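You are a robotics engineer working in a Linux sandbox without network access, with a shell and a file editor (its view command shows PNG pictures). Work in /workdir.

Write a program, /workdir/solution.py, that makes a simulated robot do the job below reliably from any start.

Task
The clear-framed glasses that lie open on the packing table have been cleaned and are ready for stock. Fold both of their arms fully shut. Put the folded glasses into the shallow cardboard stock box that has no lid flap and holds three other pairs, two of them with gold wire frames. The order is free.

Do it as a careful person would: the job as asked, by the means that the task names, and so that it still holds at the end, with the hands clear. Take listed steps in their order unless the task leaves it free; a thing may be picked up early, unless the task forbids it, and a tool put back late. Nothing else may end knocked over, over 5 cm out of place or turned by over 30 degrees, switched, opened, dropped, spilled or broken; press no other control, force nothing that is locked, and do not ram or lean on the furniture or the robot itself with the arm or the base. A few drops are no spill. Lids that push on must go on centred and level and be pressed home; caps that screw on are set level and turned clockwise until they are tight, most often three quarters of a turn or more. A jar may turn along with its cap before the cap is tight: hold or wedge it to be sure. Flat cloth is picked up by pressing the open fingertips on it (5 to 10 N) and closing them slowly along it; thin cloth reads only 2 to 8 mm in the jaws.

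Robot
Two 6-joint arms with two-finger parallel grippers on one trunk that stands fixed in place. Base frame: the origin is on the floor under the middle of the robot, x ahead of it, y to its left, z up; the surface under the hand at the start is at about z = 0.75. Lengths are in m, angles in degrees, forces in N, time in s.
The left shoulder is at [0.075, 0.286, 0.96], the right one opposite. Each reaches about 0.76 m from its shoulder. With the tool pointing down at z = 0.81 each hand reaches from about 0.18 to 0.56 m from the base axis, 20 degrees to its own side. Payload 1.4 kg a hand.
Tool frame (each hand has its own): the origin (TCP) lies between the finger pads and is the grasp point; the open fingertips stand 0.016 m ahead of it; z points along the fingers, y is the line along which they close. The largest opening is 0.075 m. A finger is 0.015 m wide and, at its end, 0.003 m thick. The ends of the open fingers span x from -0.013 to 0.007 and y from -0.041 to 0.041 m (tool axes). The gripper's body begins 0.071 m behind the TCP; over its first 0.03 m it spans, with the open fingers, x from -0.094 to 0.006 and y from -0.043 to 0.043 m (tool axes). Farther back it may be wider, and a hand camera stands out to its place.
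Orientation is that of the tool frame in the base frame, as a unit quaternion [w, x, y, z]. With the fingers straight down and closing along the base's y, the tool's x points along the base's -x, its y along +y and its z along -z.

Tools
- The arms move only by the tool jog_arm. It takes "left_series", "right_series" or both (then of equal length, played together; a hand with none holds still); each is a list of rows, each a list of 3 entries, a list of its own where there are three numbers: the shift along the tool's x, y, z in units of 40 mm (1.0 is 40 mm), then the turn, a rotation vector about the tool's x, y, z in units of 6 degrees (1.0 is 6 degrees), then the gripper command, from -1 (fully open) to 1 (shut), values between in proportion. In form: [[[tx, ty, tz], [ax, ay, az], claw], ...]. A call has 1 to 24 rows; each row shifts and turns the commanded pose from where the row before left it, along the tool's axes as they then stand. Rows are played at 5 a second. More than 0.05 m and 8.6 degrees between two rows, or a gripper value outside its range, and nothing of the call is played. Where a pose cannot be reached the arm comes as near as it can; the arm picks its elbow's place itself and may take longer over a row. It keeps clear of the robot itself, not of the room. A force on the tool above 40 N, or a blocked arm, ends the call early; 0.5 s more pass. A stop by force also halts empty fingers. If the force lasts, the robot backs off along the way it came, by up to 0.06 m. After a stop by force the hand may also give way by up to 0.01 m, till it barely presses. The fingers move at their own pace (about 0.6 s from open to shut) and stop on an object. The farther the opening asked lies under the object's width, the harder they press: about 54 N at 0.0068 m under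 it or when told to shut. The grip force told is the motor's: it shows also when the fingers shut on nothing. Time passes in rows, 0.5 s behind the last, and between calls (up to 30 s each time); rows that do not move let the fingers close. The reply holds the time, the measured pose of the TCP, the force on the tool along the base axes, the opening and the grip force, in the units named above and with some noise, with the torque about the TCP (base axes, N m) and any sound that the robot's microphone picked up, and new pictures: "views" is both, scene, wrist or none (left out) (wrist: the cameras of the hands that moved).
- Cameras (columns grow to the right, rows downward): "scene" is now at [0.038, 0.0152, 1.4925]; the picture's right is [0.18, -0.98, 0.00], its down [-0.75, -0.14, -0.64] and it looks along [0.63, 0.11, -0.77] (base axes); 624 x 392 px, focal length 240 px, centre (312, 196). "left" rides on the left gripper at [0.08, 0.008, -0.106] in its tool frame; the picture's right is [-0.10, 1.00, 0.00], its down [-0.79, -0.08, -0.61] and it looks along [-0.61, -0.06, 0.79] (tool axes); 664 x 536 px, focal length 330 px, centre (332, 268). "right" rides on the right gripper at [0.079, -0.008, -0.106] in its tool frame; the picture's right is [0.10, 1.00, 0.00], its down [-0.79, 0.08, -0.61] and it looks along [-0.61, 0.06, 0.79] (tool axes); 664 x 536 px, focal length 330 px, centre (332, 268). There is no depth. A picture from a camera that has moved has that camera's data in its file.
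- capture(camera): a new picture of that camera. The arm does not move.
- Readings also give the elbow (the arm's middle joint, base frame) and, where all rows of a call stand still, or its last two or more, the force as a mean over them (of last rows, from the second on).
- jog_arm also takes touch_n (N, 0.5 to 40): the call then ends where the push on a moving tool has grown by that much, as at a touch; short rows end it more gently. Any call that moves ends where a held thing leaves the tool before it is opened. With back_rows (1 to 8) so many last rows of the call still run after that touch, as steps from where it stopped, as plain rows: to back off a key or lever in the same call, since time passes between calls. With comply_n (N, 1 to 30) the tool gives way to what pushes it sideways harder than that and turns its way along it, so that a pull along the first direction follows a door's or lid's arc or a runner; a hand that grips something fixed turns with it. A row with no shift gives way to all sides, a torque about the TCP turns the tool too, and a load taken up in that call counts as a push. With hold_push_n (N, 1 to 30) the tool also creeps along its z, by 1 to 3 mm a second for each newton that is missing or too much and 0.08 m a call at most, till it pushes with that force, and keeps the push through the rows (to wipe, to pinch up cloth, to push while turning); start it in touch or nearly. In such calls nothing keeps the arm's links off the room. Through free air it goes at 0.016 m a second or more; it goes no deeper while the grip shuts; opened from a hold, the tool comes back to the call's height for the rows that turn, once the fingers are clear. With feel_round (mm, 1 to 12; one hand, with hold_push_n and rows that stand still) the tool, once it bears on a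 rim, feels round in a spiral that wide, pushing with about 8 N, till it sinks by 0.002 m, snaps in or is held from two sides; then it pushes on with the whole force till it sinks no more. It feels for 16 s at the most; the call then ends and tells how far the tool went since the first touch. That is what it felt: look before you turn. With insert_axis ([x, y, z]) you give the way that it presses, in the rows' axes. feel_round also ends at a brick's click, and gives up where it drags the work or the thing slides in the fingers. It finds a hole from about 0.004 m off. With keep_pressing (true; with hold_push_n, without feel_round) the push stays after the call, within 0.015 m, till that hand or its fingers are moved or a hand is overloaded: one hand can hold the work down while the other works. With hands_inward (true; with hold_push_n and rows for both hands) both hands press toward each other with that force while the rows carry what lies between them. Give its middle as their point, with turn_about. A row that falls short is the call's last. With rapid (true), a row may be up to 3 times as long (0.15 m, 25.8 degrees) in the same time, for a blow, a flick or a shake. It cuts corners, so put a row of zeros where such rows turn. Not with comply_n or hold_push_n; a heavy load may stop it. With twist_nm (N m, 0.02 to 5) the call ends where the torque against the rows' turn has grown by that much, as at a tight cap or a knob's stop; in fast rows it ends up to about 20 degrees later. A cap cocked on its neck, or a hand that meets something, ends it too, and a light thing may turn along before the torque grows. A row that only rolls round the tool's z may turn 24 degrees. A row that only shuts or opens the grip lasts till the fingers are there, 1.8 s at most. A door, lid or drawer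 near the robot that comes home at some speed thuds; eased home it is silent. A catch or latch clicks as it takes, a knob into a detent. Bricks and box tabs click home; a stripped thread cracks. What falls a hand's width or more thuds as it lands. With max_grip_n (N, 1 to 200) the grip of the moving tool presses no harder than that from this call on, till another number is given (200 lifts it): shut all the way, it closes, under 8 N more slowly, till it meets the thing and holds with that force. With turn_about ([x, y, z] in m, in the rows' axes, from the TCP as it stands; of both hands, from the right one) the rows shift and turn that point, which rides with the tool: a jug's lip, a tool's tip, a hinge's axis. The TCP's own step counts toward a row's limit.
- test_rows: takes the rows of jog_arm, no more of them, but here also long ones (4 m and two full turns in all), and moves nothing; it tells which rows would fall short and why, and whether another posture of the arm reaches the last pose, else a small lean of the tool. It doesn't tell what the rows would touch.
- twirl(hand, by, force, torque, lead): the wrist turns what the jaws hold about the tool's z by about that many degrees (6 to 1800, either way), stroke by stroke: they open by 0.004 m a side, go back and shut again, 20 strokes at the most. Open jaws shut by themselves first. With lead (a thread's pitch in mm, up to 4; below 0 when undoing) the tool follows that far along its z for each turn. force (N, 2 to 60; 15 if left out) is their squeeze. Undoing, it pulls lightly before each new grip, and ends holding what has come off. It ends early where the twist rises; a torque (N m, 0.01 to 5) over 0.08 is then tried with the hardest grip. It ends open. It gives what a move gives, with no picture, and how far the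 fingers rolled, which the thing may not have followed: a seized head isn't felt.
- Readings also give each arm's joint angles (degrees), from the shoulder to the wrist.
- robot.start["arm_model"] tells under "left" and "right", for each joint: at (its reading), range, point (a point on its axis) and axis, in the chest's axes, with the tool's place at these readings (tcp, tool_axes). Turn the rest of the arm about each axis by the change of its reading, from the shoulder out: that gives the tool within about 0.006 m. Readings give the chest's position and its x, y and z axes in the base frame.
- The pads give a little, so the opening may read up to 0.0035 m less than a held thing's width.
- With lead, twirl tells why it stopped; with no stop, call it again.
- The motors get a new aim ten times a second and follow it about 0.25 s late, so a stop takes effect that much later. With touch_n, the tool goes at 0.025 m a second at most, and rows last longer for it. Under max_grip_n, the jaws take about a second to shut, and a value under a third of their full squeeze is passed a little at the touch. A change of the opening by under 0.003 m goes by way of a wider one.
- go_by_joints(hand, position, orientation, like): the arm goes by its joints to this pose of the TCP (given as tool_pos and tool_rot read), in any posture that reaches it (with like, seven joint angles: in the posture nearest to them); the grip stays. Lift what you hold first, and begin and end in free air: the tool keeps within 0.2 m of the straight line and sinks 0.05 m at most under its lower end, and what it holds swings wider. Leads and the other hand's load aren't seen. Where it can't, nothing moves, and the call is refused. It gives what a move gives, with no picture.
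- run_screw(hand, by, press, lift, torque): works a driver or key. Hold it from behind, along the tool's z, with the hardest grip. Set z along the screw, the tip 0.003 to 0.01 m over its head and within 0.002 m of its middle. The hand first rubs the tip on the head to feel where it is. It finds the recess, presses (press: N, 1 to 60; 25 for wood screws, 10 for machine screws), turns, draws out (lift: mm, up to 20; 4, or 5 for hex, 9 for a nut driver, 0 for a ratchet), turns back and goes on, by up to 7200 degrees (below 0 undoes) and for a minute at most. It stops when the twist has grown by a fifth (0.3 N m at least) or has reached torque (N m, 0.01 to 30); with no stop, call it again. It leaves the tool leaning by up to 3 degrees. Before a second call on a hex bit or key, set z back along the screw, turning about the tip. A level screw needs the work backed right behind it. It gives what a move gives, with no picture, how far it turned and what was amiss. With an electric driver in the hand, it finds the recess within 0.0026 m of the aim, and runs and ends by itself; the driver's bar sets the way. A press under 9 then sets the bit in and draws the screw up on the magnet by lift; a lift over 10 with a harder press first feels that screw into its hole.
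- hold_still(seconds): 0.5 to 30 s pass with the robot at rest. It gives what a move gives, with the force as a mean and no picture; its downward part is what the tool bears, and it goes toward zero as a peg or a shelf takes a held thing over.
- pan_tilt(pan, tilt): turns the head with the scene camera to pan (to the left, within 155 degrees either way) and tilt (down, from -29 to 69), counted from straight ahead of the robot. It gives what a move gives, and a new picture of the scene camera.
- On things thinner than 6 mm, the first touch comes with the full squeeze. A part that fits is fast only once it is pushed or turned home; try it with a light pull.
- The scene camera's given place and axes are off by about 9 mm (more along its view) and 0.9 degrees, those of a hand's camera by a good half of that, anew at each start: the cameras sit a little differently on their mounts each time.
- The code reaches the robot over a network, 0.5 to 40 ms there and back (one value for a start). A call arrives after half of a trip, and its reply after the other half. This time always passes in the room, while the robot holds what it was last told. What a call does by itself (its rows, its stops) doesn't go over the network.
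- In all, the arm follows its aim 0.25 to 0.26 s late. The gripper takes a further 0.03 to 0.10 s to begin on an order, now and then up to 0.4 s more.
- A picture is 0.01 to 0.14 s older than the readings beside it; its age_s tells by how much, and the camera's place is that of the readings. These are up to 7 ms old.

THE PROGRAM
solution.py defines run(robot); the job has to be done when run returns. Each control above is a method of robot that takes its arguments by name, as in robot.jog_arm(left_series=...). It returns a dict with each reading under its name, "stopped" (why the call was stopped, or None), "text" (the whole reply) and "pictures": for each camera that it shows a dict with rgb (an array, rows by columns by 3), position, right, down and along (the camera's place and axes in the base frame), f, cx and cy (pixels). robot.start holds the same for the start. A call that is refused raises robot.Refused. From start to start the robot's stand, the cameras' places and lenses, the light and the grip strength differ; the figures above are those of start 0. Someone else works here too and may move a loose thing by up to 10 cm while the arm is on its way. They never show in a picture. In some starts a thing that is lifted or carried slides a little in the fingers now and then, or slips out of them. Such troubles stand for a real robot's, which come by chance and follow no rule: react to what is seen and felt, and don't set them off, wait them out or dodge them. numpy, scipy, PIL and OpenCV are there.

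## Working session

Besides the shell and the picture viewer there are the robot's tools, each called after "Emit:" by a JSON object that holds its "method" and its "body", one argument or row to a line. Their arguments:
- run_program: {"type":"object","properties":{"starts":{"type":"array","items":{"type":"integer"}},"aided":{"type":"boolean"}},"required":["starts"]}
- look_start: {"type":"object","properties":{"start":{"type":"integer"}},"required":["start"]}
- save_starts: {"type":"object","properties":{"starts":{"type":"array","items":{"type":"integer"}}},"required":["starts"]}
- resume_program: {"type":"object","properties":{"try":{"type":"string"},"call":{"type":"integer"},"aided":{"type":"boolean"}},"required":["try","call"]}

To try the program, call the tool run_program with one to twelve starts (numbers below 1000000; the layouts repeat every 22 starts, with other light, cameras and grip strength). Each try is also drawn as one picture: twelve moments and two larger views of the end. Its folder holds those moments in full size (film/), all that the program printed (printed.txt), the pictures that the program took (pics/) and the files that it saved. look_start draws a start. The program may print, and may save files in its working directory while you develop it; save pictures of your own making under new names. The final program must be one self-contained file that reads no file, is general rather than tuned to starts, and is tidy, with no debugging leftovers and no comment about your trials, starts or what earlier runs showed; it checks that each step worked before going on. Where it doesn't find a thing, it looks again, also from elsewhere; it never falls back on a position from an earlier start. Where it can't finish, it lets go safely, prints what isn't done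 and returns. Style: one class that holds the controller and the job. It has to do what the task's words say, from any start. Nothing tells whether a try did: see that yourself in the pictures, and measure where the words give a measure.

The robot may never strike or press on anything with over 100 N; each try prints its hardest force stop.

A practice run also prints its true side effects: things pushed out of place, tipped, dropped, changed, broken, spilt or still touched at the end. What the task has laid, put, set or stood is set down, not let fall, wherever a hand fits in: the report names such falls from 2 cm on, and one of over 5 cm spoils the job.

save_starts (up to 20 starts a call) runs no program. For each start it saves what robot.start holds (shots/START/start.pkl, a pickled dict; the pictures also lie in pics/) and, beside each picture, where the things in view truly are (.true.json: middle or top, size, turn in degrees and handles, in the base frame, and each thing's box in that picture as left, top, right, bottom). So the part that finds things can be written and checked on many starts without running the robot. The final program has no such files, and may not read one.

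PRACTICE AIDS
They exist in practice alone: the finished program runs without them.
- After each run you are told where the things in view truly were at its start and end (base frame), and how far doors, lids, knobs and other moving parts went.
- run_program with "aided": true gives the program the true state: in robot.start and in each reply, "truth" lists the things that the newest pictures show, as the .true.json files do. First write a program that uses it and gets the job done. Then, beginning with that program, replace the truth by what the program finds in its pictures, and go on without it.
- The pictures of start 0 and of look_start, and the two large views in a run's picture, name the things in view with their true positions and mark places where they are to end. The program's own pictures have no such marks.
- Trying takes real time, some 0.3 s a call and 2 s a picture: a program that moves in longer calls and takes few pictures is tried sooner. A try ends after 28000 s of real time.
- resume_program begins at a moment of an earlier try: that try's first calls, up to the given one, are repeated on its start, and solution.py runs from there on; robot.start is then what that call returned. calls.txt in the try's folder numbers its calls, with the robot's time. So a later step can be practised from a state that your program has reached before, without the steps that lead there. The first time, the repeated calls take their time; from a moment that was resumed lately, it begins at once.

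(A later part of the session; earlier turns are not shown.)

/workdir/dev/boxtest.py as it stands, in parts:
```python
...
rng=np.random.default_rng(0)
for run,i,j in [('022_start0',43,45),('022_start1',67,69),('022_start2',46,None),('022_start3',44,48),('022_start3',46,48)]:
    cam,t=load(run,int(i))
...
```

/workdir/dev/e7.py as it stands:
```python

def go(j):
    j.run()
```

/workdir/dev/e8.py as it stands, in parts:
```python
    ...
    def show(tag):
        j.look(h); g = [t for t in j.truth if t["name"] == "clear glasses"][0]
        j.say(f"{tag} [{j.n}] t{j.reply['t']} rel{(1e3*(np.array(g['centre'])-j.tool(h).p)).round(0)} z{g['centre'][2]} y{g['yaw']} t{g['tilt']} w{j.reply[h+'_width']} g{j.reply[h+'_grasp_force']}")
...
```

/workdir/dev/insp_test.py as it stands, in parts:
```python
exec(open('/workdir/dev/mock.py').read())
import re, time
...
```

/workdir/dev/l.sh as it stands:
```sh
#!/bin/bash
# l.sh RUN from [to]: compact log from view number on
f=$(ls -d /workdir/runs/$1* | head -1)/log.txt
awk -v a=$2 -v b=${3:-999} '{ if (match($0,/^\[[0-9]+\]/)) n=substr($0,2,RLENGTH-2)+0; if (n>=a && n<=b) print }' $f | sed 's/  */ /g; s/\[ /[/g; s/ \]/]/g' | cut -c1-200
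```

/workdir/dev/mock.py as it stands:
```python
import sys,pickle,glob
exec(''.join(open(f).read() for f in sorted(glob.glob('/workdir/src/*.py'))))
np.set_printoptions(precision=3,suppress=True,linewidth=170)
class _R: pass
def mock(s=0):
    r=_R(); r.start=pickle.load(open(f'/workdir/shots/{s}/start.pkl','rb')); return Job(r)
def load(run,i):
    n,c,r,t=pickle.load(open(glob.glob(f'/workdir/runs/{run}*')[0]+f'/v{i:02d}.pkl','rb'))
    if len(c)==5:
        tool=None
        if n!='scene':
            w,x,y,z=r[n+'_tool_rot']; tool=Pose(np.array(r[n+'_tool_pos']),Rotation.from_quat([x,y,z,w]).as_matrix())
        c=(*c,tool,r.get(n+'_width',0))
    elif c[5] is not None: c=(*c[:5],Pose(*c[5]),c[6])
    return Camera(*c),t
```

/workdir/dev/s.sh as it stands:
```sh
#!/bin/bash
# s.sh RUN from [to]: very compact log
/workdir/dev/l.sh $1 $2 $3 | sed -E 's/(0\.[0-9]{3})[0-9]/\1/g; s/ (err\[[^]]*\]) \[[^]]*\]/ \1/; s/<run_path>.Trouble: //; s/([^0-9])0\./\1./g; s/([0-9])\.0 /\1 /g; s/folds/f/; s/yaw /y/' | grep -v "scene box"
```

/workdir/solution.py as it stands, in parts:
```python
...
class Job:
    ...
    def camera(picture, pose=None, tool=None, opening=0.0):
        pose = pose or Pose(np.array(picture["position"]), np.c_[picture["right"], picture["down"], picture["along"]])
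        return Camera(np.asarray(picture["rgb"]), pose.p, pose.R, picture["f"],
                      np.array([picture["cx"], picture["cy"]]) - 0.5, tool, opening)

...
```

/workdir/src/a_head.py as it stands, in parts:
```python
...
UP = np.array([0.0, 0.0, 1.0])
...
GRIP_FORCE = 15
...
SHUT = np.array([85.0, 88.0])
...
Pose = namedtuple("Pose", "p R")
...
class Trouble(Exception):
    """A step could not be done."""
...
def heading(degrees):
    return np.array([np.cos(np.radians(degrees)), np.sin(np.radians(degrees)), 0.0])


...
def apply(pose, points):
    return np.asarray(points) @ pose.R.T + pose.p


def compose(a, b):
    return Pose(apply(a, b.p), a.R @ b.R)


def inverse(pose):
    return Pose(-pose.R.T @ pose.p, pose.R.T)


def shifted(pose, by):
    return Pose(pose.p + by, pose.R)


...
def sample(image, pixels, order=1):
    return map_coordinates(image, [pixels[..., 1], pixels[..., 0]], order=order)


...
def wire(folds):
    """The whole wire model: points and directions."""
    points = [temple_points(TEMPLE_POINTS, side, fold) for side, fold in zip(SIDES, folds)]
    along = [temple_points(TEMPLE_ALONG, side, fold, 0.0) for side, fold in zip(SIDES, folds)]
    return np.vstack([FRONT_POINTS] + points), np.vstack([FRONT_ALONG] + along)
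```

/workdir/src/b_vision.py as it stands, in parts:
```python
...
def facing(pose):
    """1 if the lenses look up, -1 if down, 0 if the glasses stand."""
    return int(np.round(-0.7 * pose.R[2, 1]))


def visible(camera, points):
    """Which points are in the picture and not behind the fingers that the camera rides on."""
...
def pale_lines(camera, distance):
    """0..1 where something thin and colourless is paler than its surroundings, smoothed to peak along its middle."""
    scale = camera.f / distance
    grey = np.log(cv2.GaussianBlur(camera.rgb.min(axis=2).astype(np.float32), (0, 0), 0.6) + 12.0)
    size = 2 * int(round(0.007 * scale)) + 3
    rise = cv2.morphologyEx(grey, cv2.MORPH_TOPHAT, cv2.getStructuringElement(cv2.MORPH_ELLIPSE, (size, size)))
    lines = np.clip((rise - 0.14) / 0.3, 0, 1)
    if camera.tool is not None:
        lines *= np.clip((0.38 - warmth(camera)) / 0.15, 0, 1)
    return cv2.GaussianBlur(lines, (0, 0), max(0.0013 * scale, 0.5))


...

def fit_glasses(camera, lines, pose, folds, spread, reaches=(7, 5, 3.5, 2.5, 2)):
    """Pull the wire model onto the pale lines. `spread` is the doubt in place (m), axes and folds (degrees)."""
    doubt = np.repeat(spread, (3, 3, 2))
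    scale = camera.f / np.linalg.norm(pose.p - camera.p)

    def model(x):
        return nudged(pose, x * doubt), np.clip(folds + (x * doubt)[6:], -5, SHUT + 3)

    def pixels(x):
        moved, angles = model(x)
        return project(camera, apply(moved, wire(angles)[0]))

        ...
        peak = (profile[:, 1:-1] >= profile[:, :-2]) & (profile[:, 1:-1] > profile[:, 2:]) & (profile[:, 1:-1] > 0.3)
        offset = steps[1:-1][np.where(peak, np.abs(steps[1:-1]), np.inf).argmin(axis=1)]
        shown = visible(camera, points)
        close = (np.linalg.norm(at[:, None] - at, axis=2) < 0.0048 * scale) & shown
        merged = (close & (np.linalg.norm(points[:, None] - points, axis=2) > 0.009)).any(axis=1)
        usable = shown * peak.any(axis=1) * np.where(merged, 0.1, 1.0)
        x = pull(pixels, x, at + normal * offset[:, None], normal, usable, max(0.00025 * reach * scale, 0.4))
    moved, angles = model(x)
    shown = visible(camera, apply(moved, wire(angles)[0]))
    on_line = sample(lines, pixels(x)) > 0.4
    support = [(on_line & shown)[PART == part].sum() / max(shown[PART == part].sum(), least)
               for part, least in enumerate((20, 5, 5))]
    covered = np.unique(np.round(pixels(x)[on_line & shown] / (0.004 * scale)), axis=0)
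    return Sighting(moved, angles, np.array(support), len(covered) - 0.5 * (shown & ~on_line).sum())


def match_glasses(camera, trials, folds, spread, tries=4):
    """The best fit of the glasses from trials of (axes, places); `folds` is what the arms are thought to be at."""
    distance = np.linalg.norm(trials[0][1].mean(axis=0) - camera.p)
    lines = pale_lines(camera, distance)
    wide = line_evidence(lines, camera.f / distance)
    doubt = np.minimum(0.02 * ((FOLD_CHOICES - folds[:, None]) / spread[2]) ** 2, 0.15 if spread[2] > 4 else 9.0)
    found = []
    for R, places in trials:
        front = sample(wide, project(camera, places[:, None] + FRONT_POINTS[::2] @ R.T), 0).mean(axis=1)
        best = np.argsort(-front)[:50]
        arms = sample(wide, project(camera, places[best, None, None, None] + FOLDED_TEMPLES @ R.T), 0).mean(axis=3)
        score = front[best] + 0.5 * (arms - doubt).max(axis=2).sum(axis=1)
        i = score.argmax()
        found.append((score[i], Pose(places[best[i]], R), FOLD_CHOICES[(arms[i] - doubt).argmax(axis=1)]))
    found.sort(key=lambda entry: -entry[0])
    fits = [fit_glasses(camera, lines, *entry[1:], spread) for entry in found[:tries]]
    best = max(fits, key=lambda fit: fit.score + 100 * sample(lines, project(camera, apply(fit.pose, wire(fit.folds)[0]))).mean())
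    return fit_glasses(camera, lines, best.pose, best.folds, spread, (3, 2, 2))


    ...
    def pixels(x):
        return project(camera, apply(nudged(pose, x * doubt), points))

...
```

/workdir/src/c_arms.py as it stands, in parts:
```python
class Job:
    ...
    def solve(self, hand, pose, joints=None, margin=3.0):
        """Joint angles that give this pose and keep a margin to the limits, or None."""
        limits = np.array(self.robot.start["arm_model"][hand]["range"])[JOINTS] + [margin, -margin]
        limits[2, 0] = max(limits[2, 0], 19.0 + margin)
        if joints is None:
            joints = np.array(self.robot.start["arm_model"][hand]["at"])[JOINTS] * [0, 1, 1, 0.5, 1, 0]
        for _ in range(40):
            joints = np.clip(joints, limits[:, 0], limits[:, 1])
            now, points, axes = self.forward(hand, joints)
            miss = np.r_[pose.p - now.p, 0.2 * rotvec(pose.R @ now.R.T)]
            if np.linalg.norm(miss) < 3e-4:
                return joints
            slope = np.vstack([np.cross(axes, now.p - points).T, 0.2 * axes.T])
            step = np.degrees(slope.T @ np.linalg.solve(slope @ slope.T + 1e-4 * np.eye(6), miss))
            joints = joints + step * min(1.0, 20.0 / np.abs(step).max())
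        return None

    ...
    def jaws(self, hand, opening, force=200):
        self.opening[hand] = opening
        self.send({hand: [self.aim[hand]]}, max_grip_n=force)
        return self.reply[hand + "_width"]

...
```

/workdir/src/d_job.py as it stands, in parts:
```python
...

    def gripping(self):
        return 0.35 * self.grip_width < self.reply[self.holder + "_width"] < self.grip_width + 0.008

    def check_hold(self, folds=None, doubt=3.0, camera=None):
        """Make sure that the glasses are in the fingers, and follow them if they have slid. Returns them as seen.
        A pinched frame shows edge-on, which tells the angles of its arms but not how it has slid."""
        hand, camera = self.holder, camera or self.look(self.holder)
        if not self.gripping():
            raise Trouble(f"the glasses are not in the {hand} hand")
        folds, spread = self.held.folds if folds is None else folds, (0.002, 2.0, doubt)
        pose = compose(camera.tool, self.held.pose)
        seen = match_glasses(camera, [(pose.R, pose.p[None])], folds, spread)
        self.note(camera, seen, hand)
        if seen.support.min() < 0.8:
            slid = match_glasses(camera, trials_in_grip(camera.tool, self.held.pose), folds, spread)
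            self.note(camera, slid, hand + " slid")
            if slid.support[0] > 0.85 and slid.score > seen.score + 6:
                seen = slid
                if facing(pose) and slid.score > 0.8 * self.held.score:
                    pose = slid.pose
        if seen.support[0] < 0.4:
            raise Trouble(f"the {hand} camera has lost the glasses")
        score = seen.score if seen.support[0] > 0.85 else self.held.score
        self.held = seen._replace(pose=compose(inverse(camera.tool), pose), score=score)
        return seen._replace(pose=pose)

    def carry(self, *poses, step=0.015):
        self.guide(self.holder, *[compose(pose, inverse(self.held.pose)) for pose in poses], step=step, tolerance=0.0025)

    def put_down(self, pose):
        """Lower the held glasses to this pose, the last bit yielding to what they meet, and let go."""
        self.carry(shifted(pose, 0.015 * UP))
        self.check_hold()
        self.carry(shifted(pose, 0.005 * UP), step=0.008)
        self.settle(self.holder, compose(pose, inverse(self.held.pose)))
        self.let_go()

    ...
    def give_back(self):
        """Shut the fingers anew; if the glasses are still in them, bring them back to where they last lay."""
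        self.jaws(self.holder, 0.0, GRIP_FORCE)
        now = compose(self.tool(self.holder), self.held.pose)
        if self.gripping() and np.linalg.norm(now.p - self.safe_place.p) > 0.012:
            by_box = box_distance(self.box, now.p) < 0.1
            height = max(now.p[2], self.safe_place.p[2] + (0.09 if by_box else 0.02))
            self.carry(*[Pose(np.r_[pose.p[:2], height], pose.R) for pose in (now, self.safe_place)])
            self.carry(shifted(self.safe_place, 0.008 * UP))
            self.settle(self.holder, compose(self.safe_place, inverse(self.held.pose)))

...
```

View /workdir/tmp/a.png

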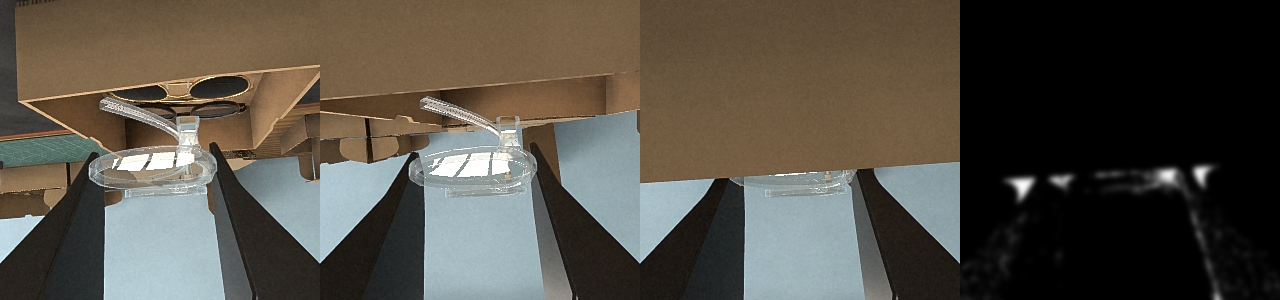

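```bash
cd /workdir && python3 - <<'E'
def rep(a,b):
    global s
    assert s.count(a)==1,(a,s.count(a))
    s=s.replace(a,b)
p='src/b_vision.py'; s=open(p).read()
rep('''    """0..1 where something thin and colourless is paler than its surroundings, smoothed to peak along its middle."""''',
'''    """0..1 where something thin and colourless is paler than its surroundings, smoothed to peak along its middle;
    and where the surroundings are too bright for the clear frame to show."""''')
rep("    return cv2.GaussianBlur(lines, (0, 0), max(0.0013 * scale, 0.5))","    return cv2.GaussianBlur(lines, (0, 0), max(0.0013 * scale, 0.5)), grey - rise > np.log(110)")
rep("def fit_glasses(camera, lines, pose,","def fit_glasses(camera, lines, glare, pose,")
rep('''    shown = visible(camera, apply(moved, wire(angles)[0]))
    on_line = sample(lines, pixels(x)) > 0.4
''','''    on_line = sample(lines, pixels(x)) > 0.4
    shown = visible(camera, apply(moved, wire(angles)[0])) & (on_line | ~sample(glare, pixels(x), 0))
''')
rep("    lines = pale_lines(camera, distance)","    lines, glare = pale_lines(camera, distance)")
rep("fit_glasses(camera, lines, *entry[1:]","fit_glasses(camera, lines, glare, *entry[1:]")
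rep("fit_glasses(camera, lines, best.pose","fit_glasses(camera, lines, glare, best.pose")
open(p,'w').write(s)
p='src/d_job.py'; s=open(p).read()
rep('''        self.carry(shifted(pose, 0.015 * UP))
        self.check_hold()
''','''        self.carry(shifted(pose, 0.015 * UP))
        self.check_grip()
''')
rep('''    def gripping(self):
        return 0.35 * self.grip_width < self.reply[self.holder + "_width"] < self.grip_width + 0.008
''','''    def check_grip(self):
        """Tighten a grip that has gone slack, and make sure that the fingers stand as wide as on the glasses."""
        if self.reply[self.holder + "_grasp_force"] < 0.3 * GRIP_FORCE:
            self.jaws(self.holder, 0.0, GRIP_FORCE)
        if not 0.4 * self.grip_width < self.reply[self.holder + "_width"] < self.grip_width + 0.008:
            raise Trouble(f"the glasses are not in the {self.holder} hand")
''')
rep('''        if not self.gripping():
            raise Trouble(f"the glasses are not in the {hand} hand")
''','''        self.check_grip()
''')
rep('''        """Shut the fingers anew; if the glasses are still in them, bring them back to where they last lay."""
        self.jaws(self.holder, 0.0, GRIP_FORCE)
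''','''        """If the glasses are still in the fingers, bring them back to where they last lay."""
        self.check_grip()
''')
rep("        if self.gripping() and np.linalg.norm","        if np.linalg.norm")
rep("                if facing(pose) and slid.score > 0.8 * self.held.score:\n                    pose = slid.pose\n",
    "                pose = slid.pose if slipped and slid.score > 0.85 * self.held.score else pose\n")
rep("        if seen.support.min() < 0.8:\n","        slipped = facing(pose) and seen.support[0] < 0.6\n        if seen.support.min() < 0.8:\n")
open(p,'w').write(s)
E
cat > /tmp/t1.py <<'E'
exec(open('/workdir/dev/mock.py').read())
import re
for run in ('029_start4','029_start6','029_start7','029_start9','022_start2','022_start0'):
    L=open(f'/workdir/runs/{run}/log.txt').read().split('\n'); held=None; out=[]
    for l in L:
        m=re.match(r'\[(\d+)\] t[\d.]+ left p\[(.*?)\] yaw (\S+) z\[(.*?)\] x(\S+)',l)
        if not m: continue
        c,t=load(run,int(m[1]))
        if not 0.04<c.opening<0.05: held=None; continue
        if held is None:
            z=np.array(m[4].split(),float); x=heading(float(m[3]))+float(m[5])*UP; x/=np.linalg.norm(x); z-=x*(x@z); z/=np.linalg.norm(z)
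            held=compose(inverse(c.tool),Pose(np.array(m[2].split(),float),np.c_[x,np.cross(z,x),z]))
        p=compose(c.tool,held); s=match_glasses(c,[(p.R,p.p[None])],SHUT,(0.002,2,3))
        out.append(f"{m[1]}:{s.support.round(1)}{s.score:.0f}")
    print(run,' '.join(out).replace('. ',' ').replace('  ',' '))
E
python3 /tmp/t1.py
```

```text
029_start4 46:[1 1 1.]52 47:[1 1 1.]53 48:[1 1 1.]53 49:[0.7 1 1 ]28 50:[0.6 1 1 ]26 51:[0.2 0 0 ]-23 57:[1 1 1.]51 58:[1 1 1.]50 59:[1 1 1.]48 60:[0.9 1 1 ]31 61:[1 0.8 1 ]44 62:[1 0.8 1 ]43
029_start6 42:[1 1 1.]63 48:[1 1 1.]65 49:[1 1 1.]64 50:[1 1 1.]63 51:[0.6 0.9 0.8]35 52:[0.6 0.9 0.8]34 53:[0.9 0.9 0.9]53
029_start7 46:[1 1 1.]66 47:[1 1 1.]65 48:[0.9 1 1 ]54 49:[1 1 1.]69 50:[1 1 1.]66 51:[1 1 1.]66
029_start9 43:[1 1 1.]61 44:[1 1 1.]61 45:[0.9 1 1 ]54 46:[1 1 1.]62 47:[0.9 1 1 ]58 48:[1 1 1.]58
022_start2 
022_start0 
```

```bash
cd /workdir && cat > /tmp/t2.py <<'E'
exec(open('/workdir/dev/mock.py').read())
ims=[]
for run,i in (('029_start4',49),('029_start4',50),('029_start6',50),('029_start6',51),('029_start6',53)):
    c,t=load(run,i); L,g=pale_lines(c,0.16)
    ims.append(np.vstack([c.rgb[130:340,200:460,::-1],np.dstack([255*L,255*L,np.maximum(255*L,120*g)]).astype(np.uint8)[130:340,200:460]]))
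cv2.imwrite('/workdir/tmp/a.png',np.hstack(ims))
E
python3 /tmp/t2.py; dev/s.sh 029_start6 50 53 | grep '^\[' | cut -c1-150
```

```text
[50] t253.1 left p[.406 -.140 .843] y116 z[-.9 -.44 -.01] x.07 f[84.8 87.4] sup[1. 1. 1.] 67 | G[.397, -.142, .845] y-62 t5 l=84.8 r=87.5
[51] t262.9 left p[.517 .235 .842] y135.2 z[-.7 -.71 -.01] x.00 f[82.8 88.5] sup[.58 .96 .96] 36 | G[.502, .226, .842] y-49 t5 l=84.4 r=87.3
[51] t262.9 left slid p[.518 .232 .835] y133.6 z[-.72 -.69 .02] x.06 f[83.9 88.4] sup[.98 1. 1.] 64 | G[.502, .226, .842] y-49 t5 l=84.4 r=87.3
[51] left box p[.621 .152 .752] y-46.4 z[-. .02 1.] sup .90 | [[.623, .156, .753]]
[52] t267.9 left p[.591 .160 .830] y132.1 z[-.74 -.67 .] x-.01 f[83.7 87.3] sup[1. 1. 1.] 66 | G[.577, .156, .836] y-48 t1 l=84.2 r=87.3
[52] left box p[.622 .152 .751] y-46.7 z[. .02 1.] sup .86 | [[.623, .156, .753]]
[53] t270 left p[.597 .154 .805] y132.3 z[-.74 -.67 .02] x-.01 f[83.6 86.8] sup[1. 1. 1.] 63 | G[.583, .151, .81] y-48 t1 l=84.2 r=87.2
```

View /workdir/tmp/a.png

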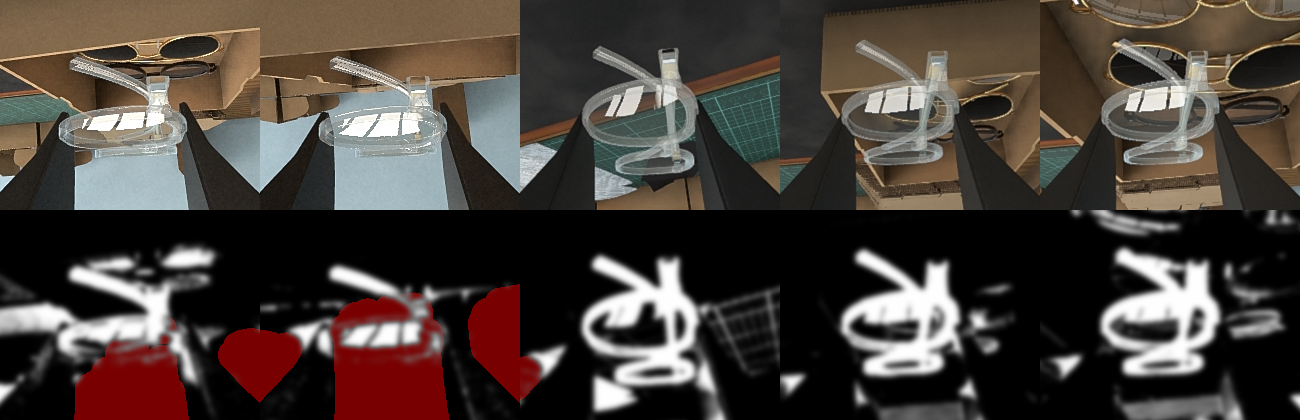

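```bash
cd /workdir && python3 - <<'E'
def rep(a,b):
    global s
    assert s.count(a)==1,(a,s.count(a))
    s=s.replace(a,b)
p='src/d_job.py'; s=open(p).read()
rep("        slipped = facing(pose) and seen.support[0] < 0.6\n","")
rep("if slipped and slid.score > 0.85 * self.held.score","if facing(pose) and slid.score > 0.9 * self.held.score")
rep('''        score = seen.score if seen.support[0] > 0.85 else self.held.score
        self.held = seen._replace(pose=compose(inverse(camera.tool), pose), score=score)
''','''        self.held = seen._replace(pose=compose(inverse(camera.tool), pose), score=max(seen.score, self.held.score))
''')
open(p,'w').write(s)
E
cat src/*.py dev/dbg.py dev/e7.py > solution.py; python3 -c "import ast;ast.parse(open('solution.py').read())"; grep -n gripping solution.py
```

```text
(no output)
```

Emit:
{"method": "run_program", "body": {
  "starts": [10,11,12,13,14,15],
  "aided": true
}}

```text
start 10: the program ran to its end; ended at 240 s after 229 calls; force stops 0; side effects: none; picture: runs/030_start10/film.png
truly, at the start (base frame, m): right temple arm middle [0.489, 0.003, 0.758], turned to 0.5 degrees (shut 88.0, open 0.0); left temple arm middle [0.406, -0.093, 0.757], turned to 4.0 degrees (shut 85.0, open 0.0); clear glasses middle [0.498, -0.089, 0.773], turned -129.0 degrees; left stock box top [0.623, 0.156, 0.753], turned -135.0 degrees; gold wire glasses middle [0.565, 0.214, 0.766], turned -133.0 degrees; clear plastic bag middle [0.406, -0.458, 0.753], its own corners [[0.356, -0.358, 0.755], [0.298, -0.429, 0.751], [0.461, -0.562, 0.751], [0.519, -0.491, 0.755]], 100% lying open; left temple arm middle [0.57, 0.204, 0.755], turned to 85.0 degrees (shut 85.0, open 0.0); right temple arm middle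 [0.576, 0.212, 0.761], turned to 87.6 degrees (shut 88.0, open 0.0); clear plastic bag middle [0.388, -0.479, 0.758], its own corners [[0.327, -0.385, 0.759], [0.277, -0.462, 0.762], [0.452, -0.576, 0.753], [0.503, -0.5, 0.759]], 100% lying open; clear plastic bag middle [0.39, -0.48, 0.755], its own corners [[0.316, -0.397, 0.754], [0.28, -0.48, 0.764], [0.47, -0.566, 0.753], [0.507, -0.482, 0.759]], 100% lying open; cutting mat middle [0.597, -0.335, 0.751], turned -135.0 degrees; gold pilot sunglasses middle [0.615, 0.165, 0.766], turned -137.0 degrees; black lens cloth middle [0.55, -0.411, 0.754], its own corners [[0.536, -0.321, 0.752], [0.557, -0.398, 0.753], [0.553, -0.494, 0.769], [0.558, -0.417, 0.753]], 73% lying open; left stock box middle [0.623, 0.156, 0.779], turned -135.0 degrees; clear plastic bag middle [0.412, -0.508, 0.761], its own corners [[0.329, -0.434, 0.761], [0.302, -0.521, 0.765], [0.501, -0.584, 0.761], [0.529, -0.497, 0.762]], 100% lying open
truly, at the end (base frame, m): right temple arm middle [0.587, 0.142, 0.779], turned to 87.6 degrees (shut 88.0, open 0.0); left temple arm middle [0.594, 0.136, 0.773], turned to 85.0 degrees (shut 85.0, open 0.0); clear glasses middle [0.583, 0.132, 0.782], turned -51.0 degrees; left stock box top [0.623, 0.156, 0.753], turned -135.0 degrees; clear plastic bag middle [0.388, -0.479, 0.758], its own corners [[0.327, -0.385, 0.759], [0.277, -0.462, 0.762], [0.452, -0.576, 0.753], [0.503, -0.5, 0.759]], 100% lying open; clear plastic bag middle [0.406, -0.458, 0.753], its own corners [[0.356, -0.358, 0.755], [0.298, -0.429, 0.751], [0.461, -0.562, 0.751], [0.519, -0.491, 0.755]], 100% lying open; clear plastic bag middle [0.39, -0.48, 0.755], its own corners [[0.316, -0.397, 0.754], [0.28, -0.48, 0.764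], [0.47, -0.566, 0.753], [0.507, -0.482, 0.759]], 100% lying open; clear plastic bag middle [0.412, -0.508, 0.761], its own corners [[0.329, -0.434, 0.761], [0.302, -0.521, 0.765], [0.501, -0.584, 0.761], [0.529, -0.497, 0.762]], 100% lying open; black lens cloth middle [0.55, -0.411, 0.754], its own corners [[0.536, -0.321, 0.752], [0.557, -0.398, 0.753], [0.553, -0.494, 0.769], [0.558, -0.417, 0.753]], 73% lying open; black mailer pile middle [0.294, -0.569, 0.758], turned -142.0 degrees; black mailer bag middle [0.252, -0.61, 0.77], its own corners [[0.221, -0.441, 0.77], [0.103, -0.525, 0.771], [0.288, -0.786, 0.77], [0.406, -0.702, 0.771]], 100% lying open; black mailer bag middle [0.25, -0.607, 0.767], its own corners [[0.211, -0.44, 0.767], [0.097, -0.529, 0.767], [0.294, -0.781, 0.767], [0.408, -0.691, 0.768]], 100% lying open; gold wire glasses middle [0.565, 0.214, 0.766], turned -133.0 degrees; cutting mat middle [0.597, -0.335, 0.751], turned -135.0 degrees
truly, parts that move: right temple arm turns from 88 (shut) to 0 (open) degrees: 0.5 at the start, 0.5 to 0.5 on the way, 0.5 at the end; left temple arm turns from 85 (shut) to 0 (open) degrees: 4 at the start, 4 to 4 on the way, 4 at the end; left temple arm turns from 85 (shut) to 0 (open) degrees: 85 at the start, 85 to 85 on the way, 85 at the end; right temple arm turns from 88 (shut) to 0 (open) degrees: 87.6 at the start, 87.6 to 87.6 on the way, 87.6 at the end; right temple arm turns from 88 (shut) to 0 (open) degrees: 0.5 at the start, 0.5 to 87.6 on the way, 87.6 at the end; left temple arm turns from 85 (shut) to 0 (open) degrees: 4 at the start, 4 to 85 on the way, 85 at the end; corner tab turns from 0 (shut) to 90 (open) degrees: 0 at the start, 0 to 0 on the way, 0 at the end; corner tab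 turns from 0 (shut) to 90 (open) degrees: 5 at the start, 0 to 5 on the way, 5 at the end
The glasses are folded and lie in the stock box.

start 11: the program ran to its end; ended at 465 s after 390 calls; force stops 0; side effects: none; picture: runs/030_start11/film.png
truly, at the start (base frame, m): right temple arm middle [0.524, -0.032, 0.758], turned to 0.5 degrees (shut 88.0, open 0.0); left temple arm middle [0.442, -0.129, 0.757], turned to 4.0 degrees (shut 85.0, open 0.0); clear glasses middle [0.533, -0.124, 0.773], turned -129.0 degrees; left stock box top [0.658, 0.121, 0.753], turned -135.0 degrees; gold wire glasses middle [0.601, 0.179, 0.766], turned -133.0 degrees; left temple arm middle [0.605, 0.169, 0.755], turned to 85.0 degrees (shut 85.0, open 0.0); right temple arm middle [0.612, 0.176, 0.761], turned to 87.6 degrees (shut 88.0, open 0.0); gold pilot sunglasses middle [0.65, 0.13, 0.766], turned -137.0 degrees; left stock box middle [0.658, 0.121, 0.779], turned -135.0 degrees; clear plastic bag middle [0.441, -0.494, 0.753], its own corners [[0.391, -0.394, 0.755], [0.333, -0.465, 0.751], [0.496, -0.597, 0.751], [0.554, -0.526, 0.755]], 100% lying open; clear plastic bag middle [0.423, -0.514, 0.758], its own corners [[0.362, -0.42, 0.759], [0.313, -0.497, 0.762], [0.488, -0.612, 0.753], [0.538, -0.535, 0.759]], 100% lying open; clear plastic bag middle [0.426, -0.515, 0.755], its own corners [[0.351, -0.432, 0.754], [0.315, -0.516, 0.764], [0.505, -0.601, 0.753], [0.543, -0.518, 0.759]], 100% lying open
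truly, at the end (base frame, m): right temple arm middle [0.622, 0.107, 0.779], turned to 87.6 degrees (shut 88.0, open 0.0); left temple arm middle [0.629, 0.101, 0.773], turned to 85.0 degrees (shut 85.0, open 0.0); clear glasses middle [0.618, 0.097, 0.782], turned -51.0 degrees; left stock box top [0.658, 0.121, 0.753], turned -135.0 degrees; clear plastic bag middle [0.423, -0.514, 0.758], its own corners [[0.362, -0.42, 0.759], [0.313, -0.497, 0.762], [0.488, -0.612, 0.753], [0.538, -0.535, 0.759]], 100% lying open; clear plastic bag middle [0.441, -0.494, 0.753], its own corners [[0.391, -0.394, 0.755], [0.333, -0.465, 0.751], [0.496, -0.597, 0.751], [0.554, -0.526, 0.755]], 100% lying open; clear plastic bag middle [0.426, -0.515, 0.755], its own corners [[0.351, -0.432, 0.754], [0.315, -0.516, 0.764], [0.505, -0.601, 0.753], [0.543, -0.518, 0.759]], 100% lying open; clear plastic bag middle [0.448, -0.543, 0.761], its own corners [[0.364, -0.469, 0.761], [0.337, -0.557, 0.765], [0.536, -0.619, 0.761], [0.564, -0.532, 0.762]], 100% lying open; black lens cloth middle [0.585, -0.446, 0.754], its own corners [[0.572, -0.356, 0.752], [0.592, -0.434, 0.753], [0.589, -0.529, 0.769], [0.593, -0.453, 0.753]], 73% lying open; black mailer pile middle [0.329, -0.604, 0.758], turned -142.0 degrees; black mailer bag middle [0.288, -0.646, 0.77], its own corners [[0.257, -0.476, 0.77], [0.139, -0.56, 0.771], [0.324, -0.821, 0.77], [0.442, -0.737, 0.771]], 100% lying open; black mailer bag middle [0.286, -0.643, 0.767], its own corners [[0.246, -0.475, 0.767], [0.132, -0.564, 0.767], [0.33, -0.816, 0.767], [0.444, -0.727, 0.768]], 100% lying open; cutting mat middle [0.632, -0.37, 0.751], turned -135.0 degrees
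truly, parts that move: right temple arm turns from 88 (shut) to 0 (open) degrees: 0.5 at the start, 0.5 to 0.5 on the way, 0.5 at the end; left temple arm turns from 85 (shut) to 0 (open) degrees: 4 at the start, 4 to 4 on the way, 4 at the end; left temple arm turns from 85 (shut) to 0 (open) degrees: 85 at the start, 85 to 85 on the way, 85 at the end; right temple arm turns from 88 (shut) to 0 (open) degrees: 87.6 at the start, 87.6 to 87.6 on the way, 87.6 at the end; right temple arm turns from 88 (shut) to 0 (open) degrees: 0.5 at the start, 0.5 to 87.7 on the way, 87.6 at the end; left temple arm turns from 85 (shut) to 0 (open) degrees: 4 at the start, 4 to 85 on the way, 85 at the end; corner tab turns from 0 (shut) to 90 (open) degrees: 0 at the start, 0 to 0 on the way, 0 at the end; corner tab turns from 0 (shut) to 90 (open) degrees: 5 at the start, 0 to 5 on the way, 5 at the end
Trouble: a move was stopped (stopped in row 1 (left hand): the held thing left the tool; the commanded pose is now the measured one).
While drawing back: the glasses are not in the left hand.
Trouble: the left camera has lost the stock box.
Trouble: a move was stopped (stopped in row 2 (left hand): the held thing left the tool; the commanded pose is now the measured one).
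While drawing back: the glasses are not in the left hand.
Trouble: the left camera has lost the glasses.
Trouble: a move was stopped (stopped in row 3 (left hand): the held thing left the tool; the commanded pose is now the measured one).
While drawing back: the glasses are not in the left hand.
The glasses are folded and lie in the stock box.

start 12: the program ran to its end; ended at 230 s after 209 calls; force stops 0; side effects: none; picture: runs/030_start12/film.png
truly, at the start (base frame, m): right temple arm middle [0.559, -0.068, 0.758], turned to 0.5 degrees (shut 88.0, open 0.0); left temple arm middle [0.477, -0.164, 0.757], turned to 4.0 degrees (shut 85.0, open 0.0); clear glasses middle [0.568, -0.16, 0.773], turned -130.0 degrees; left stock box top [0.694, 0.086, 0.753], turned -135.0 degrees; gold wire glasses middle [0.636, 0.144, 0.766], turned -133.0 degrees
truly, at the end (base frame, m): right temple arm middle [0.661, 0.076, 0.779], turned to 87.7 degrees (shut 88.0, open 0.0); left temple arm middle [0.669, 0.07, 0.773], turned to 85.0 degrees (shut 85.0, open 0.0); clear glasses middle [0.658, 0.066, 0.783], turned -49.0 degrees; left stock box top [0.694, 0.086, 0.753], turned -135.0 degrees; clear plastic bag middle [0.458, -0.55, 0.758], its own corners [[0.398, -0.456, 0.759], [0.348, -0.533, 0.762], [0.523, -0.647, 0.753], [0.573, -0.57, 0.759]], 100% lying open; clear plastic bag middle [0.477, -0.529, 0.753], its own corners [[0.426, -0.429, 0.755], [0.368, -0.5, 0.751], [0.531, -0.633, 0.751], [0.589, -0.561, 0.755]], 100% lying open; clear plastic bag middle [0.461, -0.551, 0.755], its own corners [[0.386, -0.468, 0.754], [0.351, -0.551, 0.764], [0.54, -0.637, 0.753], [0.578, -0.553, 0.759]], 100% lying open; clear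 plastic bag middle [0.483, -0.578, 0.761], its own corners [[0.399, -0.505, 0.761], [0.372, -0.592, 0.765], [0.571, -0.655, 0.761], [0.599, -0.567, 0.762]], 100% lying open; black mailer pile middle [0.364, -0.64, 0.758], turned -142.0 degrees
truly, parts that move: right temple arm turns from 88 (shut) to 0 (open) degrees: 0.5 at the start, 0.5 to 87.7 on the way, 87.7 at the end; left temple arm turns from 85 (shut) to 0 (open) degrees: 4 at the start, 3.5 to 85 on the way, 85 at the end; right temple arm turns from 88 (shut) to 0 (open) degrees: 0.5 at the start, 0.5 to 0.5 on the way, 0.5 at the end; corner tab turns from 0 (shut) to 90 (open) degrees: 0 at the start, 0 to 0 on the way, 0 at the end; corner tab turns from 0 (shut) to 90 (open) degrees: 5 at the start, 0 to 5 on the way, 5 at the end; box near end wall turns from 0 (shut) to 90 (open) degrees: 3 at the start, 0 to 3 on the way, 3 at the end; box front wall turns from 0 (shut) to 90 (open) degrees: 0 at the start, 0 to 0 on the way, 0 at the end; box front wall turns from 0 (shut) to 90 (open) degrees: -0 at the start, -0 to -0 on the way, -0 at the end
The glasses are folded and lie in the stock box.

start 13: the program ran to its end; ended at 247 s after 224 calls; force stops 0; side effects: none; picture: runs/030_start13/film.png
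truly, at the start (base frame, m): right temple arm middle [0.559, 0.003, 0.758], turned to 0.5 degrees (shut 88.0, open 0.0); left temple arm middle [0.477, -0.093, 0.757], turned to 4.0 degrees (shut 85.0, open 0.0); clear glasses middle [0.568, -0.089, 0.773], turned -129.0 degrees; left stock box top [0.694, 0.156, 0.753], turned -135.0 degrees; gold wire glasses middle [0.636, 0.214, 0.766], turned -133.0 degrees; clear plastic bag middle [0.477, -0.458, 0.753], its own corners [[0.426, -0.358, 0.755], [0.369, -0.429, 0.751], [0.532, -0.562, 0.751], [0.589, -0.491, 0.755]], 100% lying open; left temple arm middle [0.64, 0.204, 0.755], turned to 85.0 degrees (shut 85.0, open 0.0); clear plastic bag middle [0.458, -0.479, 0.758], its own corners [[0.398, -0.385, 0.759], [0.348, -0.462, 0.762], [0.523, -0.576, 0.753], [0.573, -0.5, 0.759]], 100% lying open; right temple arm middle [0.647, 0.212, 0.761], turned to 87.6 degrees (shut 88.0, open 0.0); clear plastic bag middle [0.461, -0.48, 0.755], its own corners [[0.386, -0.397, 0.754], [0.351, -0.48, 0.764], [0.54, -0.566, 0.753], [0.578, -0.482, 0.759]], 100% lying open
truly, at the end (base frame, m): right temple arm middle [0.655, 0.15, 0.779], turned to 87.6 degrees (shut 88.0, open 0.0); left temple arm middle [0.663, 0.144, 0.773], turned to 85.0 degrees (shut 85.0, open 0.0); clear glasses middle [0.652, 0.139, 0.782], turned -47.0 degrees; left stock box top [0.694, 0.156, 0.753], turned -135.0 degrees; clear plastic bag middle [0.458, -0.479, 0.758], its own corners [[0.398, -0.385, 0.759], [0.348, -0.462, 0.762], [0.523, -0.576, 0.753], [0.573, -0.5, 0.759]], 100% lying open; clear plastic bag middle [0.461, -0.48, 0.755], its own corners [[0.386, -0.397, 0.754], [0.351, -0.48, 0.764], [0.54, -0.566, 0.753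], [0.578, -0.482, 0.759]], 100% lying open; clear plastic bag middle [0.477, -0.458, 0.753], its own corners [[0.426, -0.358, 0.755], [0.369, -0.429, 0.751], [0.532, -0.562, 0.751], [0.589, -0.491, 0.755]], 100% lying open; clear plastic bag middle [0.483, -0.508, 0.761], its own corners [[0.4, -0.434, 0.761], [0.373, -0.521, 0.765], [0.571, -0.584, 0.761], [0.599, -0.497, 0.762]], 100% lying open; black mailer pile middle [0.364, -0.569, 0.758], turned -142.0 degrees; black mailer bag middle [0.323, -0.61, 0.77], its own corners [[0.292, -0.441, 0.77], [0.174, -0.525, 0.771], [0.359, -0.786, 0.77], [0.477, -0.702, 0.771]], 100% lying open; black mailer bag middle [0.321, -0.607, 0.767], its own corners [[0.282, -0.44, 0.767], [0.168, -0.529, 0.767], [0.365, -0.781, 0.767], [0.479, -0.691, 0.768]], 100% lying open; black lens cloth middle [0.62, -0.411, 0.754], its own corners [[0.607, -0.321, 0.752], [0.628, -0.398, 0.753], [0.624, -0.494, 0.769], [0.629, -0.417, 0.753]], 73% lying open
truly, parts that move: right temple arm turns from 88 (shut) to 0 (open) degrees: 0.5 at the start, 0.5 to 0.5 on the way, 0.5 at the end; left temple arm turns from 85 (shut) to 0 (open) degrees: 4 at the start, 4 to 4 on the way, 4 at the end; left temple arm turns from 85 (shut) to 0 (open) degrees: 85 at the start, 85 to 85 on the way, 85 at the end; right temple arm turns from 88 (shut) to 0 (open) degrees: 87.6 at the start, 87.6 to 87.7 on the way, 87.6 at the end; right temple arm turns from 88 (shut) to 0 (open) degrees: 0.5 at the start, 0.5 to 87.6 on the way, 87.6 at the end; left temple arm turns from 85 (shut) to 0 (open) degrees: 4 at the start, 3.4 to 85 on the way, 85 at the end; corner tab turns from 0 (shut) to 90 (open) degrees: 0 at the start, 0 to 0 on the way, 0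 at the end; corner tab turns from 0 (shut) to 90 (open) degrees: 5 at the start, 0 to 5 on the way, 5 at the end
The glasses are folded and lie in the stock box.

start 14: the program ran to its end; ended at 296 s after 269 calls; force stops 0; side effects: clear glasses was let fall 4 cm into its place; picture: runs/030_start14/film.png
truly, at the start (base frame, m): right temple arm middle [0.489, 0.003, 0.758], turned to 0.5 degrees (shut 88.0, open 0.0); left temple arm middle [0.406, -0.093, 0.757], turned to 4.0 degrees (shut 85.0, open 0.0); clear glasses middle [0.498, -0.089, 0.773], turned -129.0 degrees; left stock box top [0.623, 0.156, 0.753], turned -135.0 degrees; gold wire glasses middle [0.565, 0.214, 0.766], turned -133.0 degrees; left temple arm middle [0.57, 0.204, 0.755], turned to 85.0 degrees (shut 85.0, open 0.0); right temple arm middle [0.576, 0.212, 0.761], turned to 87.6 degrees (shut 88.0, open 0.0); gold pilot sunglasses middle [0.615, 0.165, 0.766], turned -137.0 degrees; left stock box middle [0.623, 0.156, 0.779], turned -135.0 degrees; clear plastic bag middle [0.406, -0.458, 0.753], its own corners [[0.356, -0.358, 0.755], [0.298, -0.429, 0.751], [0.461, -0.562, 0.751], [0.519, -0.491, 0.755]], 100% lying open; brown oval glasses middle [0.664, 0.115, 0.766], turned -135.0 degrees; clear plastic bag middle [0.388, -0.479, 0.758], its own corners [[0.327, -0.385, 0.759], [0.277, -0.462, 0.762], [0.452, -0.576, 0.753], [0.503, -0.5, 0.759]], 100% lying open; clear plastic bag middle [0.39, -0.48, 0.755], its own corners [[0.316, -0.397, 0.754], [0.28, -0.48, 0.764], [0.47, -0.566, 0.753], [0.507, -0.482, 0.759]], 100% lying open; left temple arm middle [0.668, 0.106, 0.755], turned to 85.0 degrees (shut 85.0, open 0.0); cutting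 mat middle [0.597, -0.335, 0.751], turned -135.0 degrees; right temple arm middle [0.674, 0.113, 0.761], turned to 87.6 degrees (shut 88.0, open 0.0)
truly, at the end (base frame, m): right temple arm middle [0.577, 0.142, 0.78], turned to 87.6 degrees (shut 88.0, open 0.0); left temple arm middle [0.587, 0.139, 0.775], turned to 85.0 degrees (shut 85.0, open 0.0); clear glasses middle [0.575, 0.131, 0.778], turned -36.0 degrees; left stock box top [0.623, 0.156, 0.753], turned -135.0 degrees; clear plastic bag middle [0.388, -0.479, 0.758], its own corners [[0.327, -0.385, 0.759], [0.277, -0.462, 0.762], [0.452, -0.576, 0.753], [0.503, -0.5, 0.759]], 100% lying open; clear plastic bag middle [0.39, -0.48, 0.755], its own corners [[0.316, -0.397, 0.754], [0.28, -0.48, 0.764], [0.47, -0.566, 0.753], [0.507, -0.482, 0.759]], 100% lying open; clear plastic bag middle [0.406, -0.458, 0.753], its own corners [[0.356, -0.358, 0.755], [0.298, -0.429, 0.751], [0.461, -0.562, 0.751], [0.519, -0.491, 0.755]], 100% lying open; clear plastic bag middle [0.412, -0.508, 0.761], its own corners [[0.329, -0.434, 0.761], [0.302, -0.521, 0.765], [0.501, -0.584, 0.761], [0.529, -0.497, 0.762]], 100% lying open; black mailer pile middle [0.294, -0.569, 0.758], turned -142.0 degrees; black mailer bag middle [0.252, -0.61, 0.77], its own corners [[0.221, -0.441, 0.77], [0.103, -0.525, 0.771], [0.288, -0.786, 0.77], [0.406, -0.702, 0.771]], 100% lying open; black lens cloth middle [0.55, -0.411, 0.754], its own corners [[0.536, -0.321, 0.752], [0.557, -0.398, 0.753], [0.553, -0.494, 0.769], [0.558, -0.417, 0.753]], 73% lying open; black mailer bag middle [0.25, -0.607, 0.767], its own corners [[0.211, -0.44, 0.767], [0.097, -0.529, 0.767], [0.294, -0.781, 0.767], [0.408, -0.691, 0.768]], 100%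 lying open; gold wire glasses middle [0.565, 0.214, 0.766], turned -133.0 degrees; right temple arm middle [0.576, 0.212, 0.761], turned to 87.6 degrees (shut 88.0, open 0.0)
truly, parts that move: right temple arm turns from 88 (shut) to 0 (open) degrees: 0.5 at the start, 0.5 to 0.5 on the way, 0.5 at the end; left temple arm turns from 85 (shut) to 0 (open) degrees: 4 at the start, 4 to 4 on the way, 4 at the end; left temple arm turns from 85 (shut) to 0 (open) degrees: 85 at the start, 85 to 85 on the way, 85 at the end; right temple arm turns from 88 (shut) to 0 (open) degrees: 87.6 at the start, 87.6 to 87.6 on the way, 87.6 at the end; left temple arm turns from 85 (shut) to 0 (open) degrees: 85 at the start, 85 to 85 on the way, 85 at the end; right temple arm turns from 88 (shut) to 0 (open) degrees: 87.6 at the start, 87.6 to 87.7 on the way, 87.7 at the end; right temple arm turns from 88 (shut) to 0 (open) degrees: 0.5 at the start, 0.5 to 87.7 on the way, 87.6 at the end; left temple arm turns from 85 (shut) to 0 (open) degrees: 4 at the start, 4 to 85 on the way, 85 at the end
Trouble: something holds the left hand back.
While drawing back: something holds the left hand back.
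The glasses are folded and lie in the stock box.

start 15: the program ran to its end; ended at 228 s after 208 calls; force stops 0; side effects: none; picture: runs/030_start15/film.png
truly, at the start (base frame, m): right temple arm middle [0.524, -0.032, 0.758], turned to 0.5 degrees (shut 88.0, open 0.0); left temple arm middle [0.442, -0.129, 0.757], turned to 4.0 degrees (shut 85.0, open 0.0); clear glasses middle [0.533, -0.124, 0.773], turned -130.0 degrees; left stock box top [0.658, 0.121, 0.753], turned -135.0 degrees; gold wire glasses middle [0.601, 0.179, 0.766], turned -133.0 degrees; left temple arm middle [0.605, 0.169, 0.755], turned to 85.0 degrees (shut 85.0, open 0.0); right temple arm middle [0.612, 0.176, 0.761], turned to 87.6 degrees (shut 88.0, open 0.0); gold pilot sunglasses middle [0.65, 0.13, 0.766], turned -137.0 degrees; left stock box middle [0.658, 0.121, 0.779], turned -135.0 degrees
truly, at the end (base frame, m): right temple arm middle [0.622, 0.116, 0.78], turned to 87.7 degrees (shut 88.0, open 0.0); left temple arm middle [0.63, 0.11, 0.774], turned to 85.0 degrees (shut 85.0, open 0.0); clear glasses middle [0.618, 0.105, 0.782], turned -45.0 degrees; left stock box top [0.658, 0.121, 0.753], turned -135.0 degrees; clear plastic bag middle [0.423, -0.514, 0.758], its own corners [[0.362, -0.42, 0.759], [0.313, -0.497, 0.762], [0.488, -0.612, 0.753], [0.538, -0.535, 0.759]], 100% lying open; clear plastic bag middle [0.441, -0.494, 0.753], its own corners [[0.391, -0.394, 0.755], [0.333, -0.465, 0.751], [0.496, -0.597, 0.751], [0.554, -0.526, 0.755]], 100% lying open; clear plastic bag middle [0.426, -0.515, 0.755], its own corners [[0.351, -0.432, 0.754], [0.315, -0.516, 0.764], [0.505, -0.601, 0.753], [0.542, -0.518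, 0.759]], 100% lying open; clear plastic bag middle [0.447, -0.543, 0.761], its own corners [[0.364, -0.47, 0.761], [0.337, -0.557, 0.765], [0.536, -0.619, 0.761], [0.564, -0.532, 0.762]], 100% lying open; black mailer pile middle [0.329, -0.605, 0.758], turned -142.0 degrees; black lens cloth middle [0.585, -0.446, 0.754], its own corners [[0.572, -0.356, 0.752], [0.592, -0.434, 0.753], [0.589, -0.529, 0.769], [0.593, -0.453, 0.753]], 73% lying open; black mailer bag middle [0.288, -0.646, 0.77], its own corners [[0.257, -0.477, 0.77], [0.138, -0.56, 0.771], [0.323, -0.821, 0.77], [0.441, -0.738, 0.771]], 100% lying open; black mailer bag middle [0.285, -0.643, 0.767], its own corners [[0.246, -0.475, 0.767], [0.132, -0.564, 0.767], [0.329, -0.816, 0.767], [0.443, -0.727, 0.768]], 100% lying open
truly, parts that move: right temple arm turns from 88 (shut) to 0 (open) degrees: 0.5 at the start, 0.5 to 0.5 on the way, 0.5 at the end; left temple arm turns from 85 (shut) to 0 (open) degrees: 4 at the start, 4 to 4 on the way, 4 at the end; left temple arm turns from 85 (shut) to 0 (open) degrees: 85 at the start, 85 to 85 on the way, 85 at the end; right temple arm turns from 88 (shut) to 0 (open) degrees: 87.6 at the start, 87.6 to 87.7 on the way, 87.6 at the end; right temple arm turns from 88 (shut) to 0 (open) degrees: 0.5 at the start, 0.5 to 87.7 on the way, 87.7 at the end; left temple arm turns from 85 (shut) to 0 (open) degrees: 4 at the start, 4 to 85 on the way, 85 at the end; corner tab turns from 0 (shut) to 90 (open) degrees: 0 at the start, 0 to 0 on the way, 0 at the end; corner tab turns from 0 (shut) to 90 (open) degrees: 5 at the start, 0 to 5 on the way, 5 at the end
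The glasses are folded and lie in the stock box.
```

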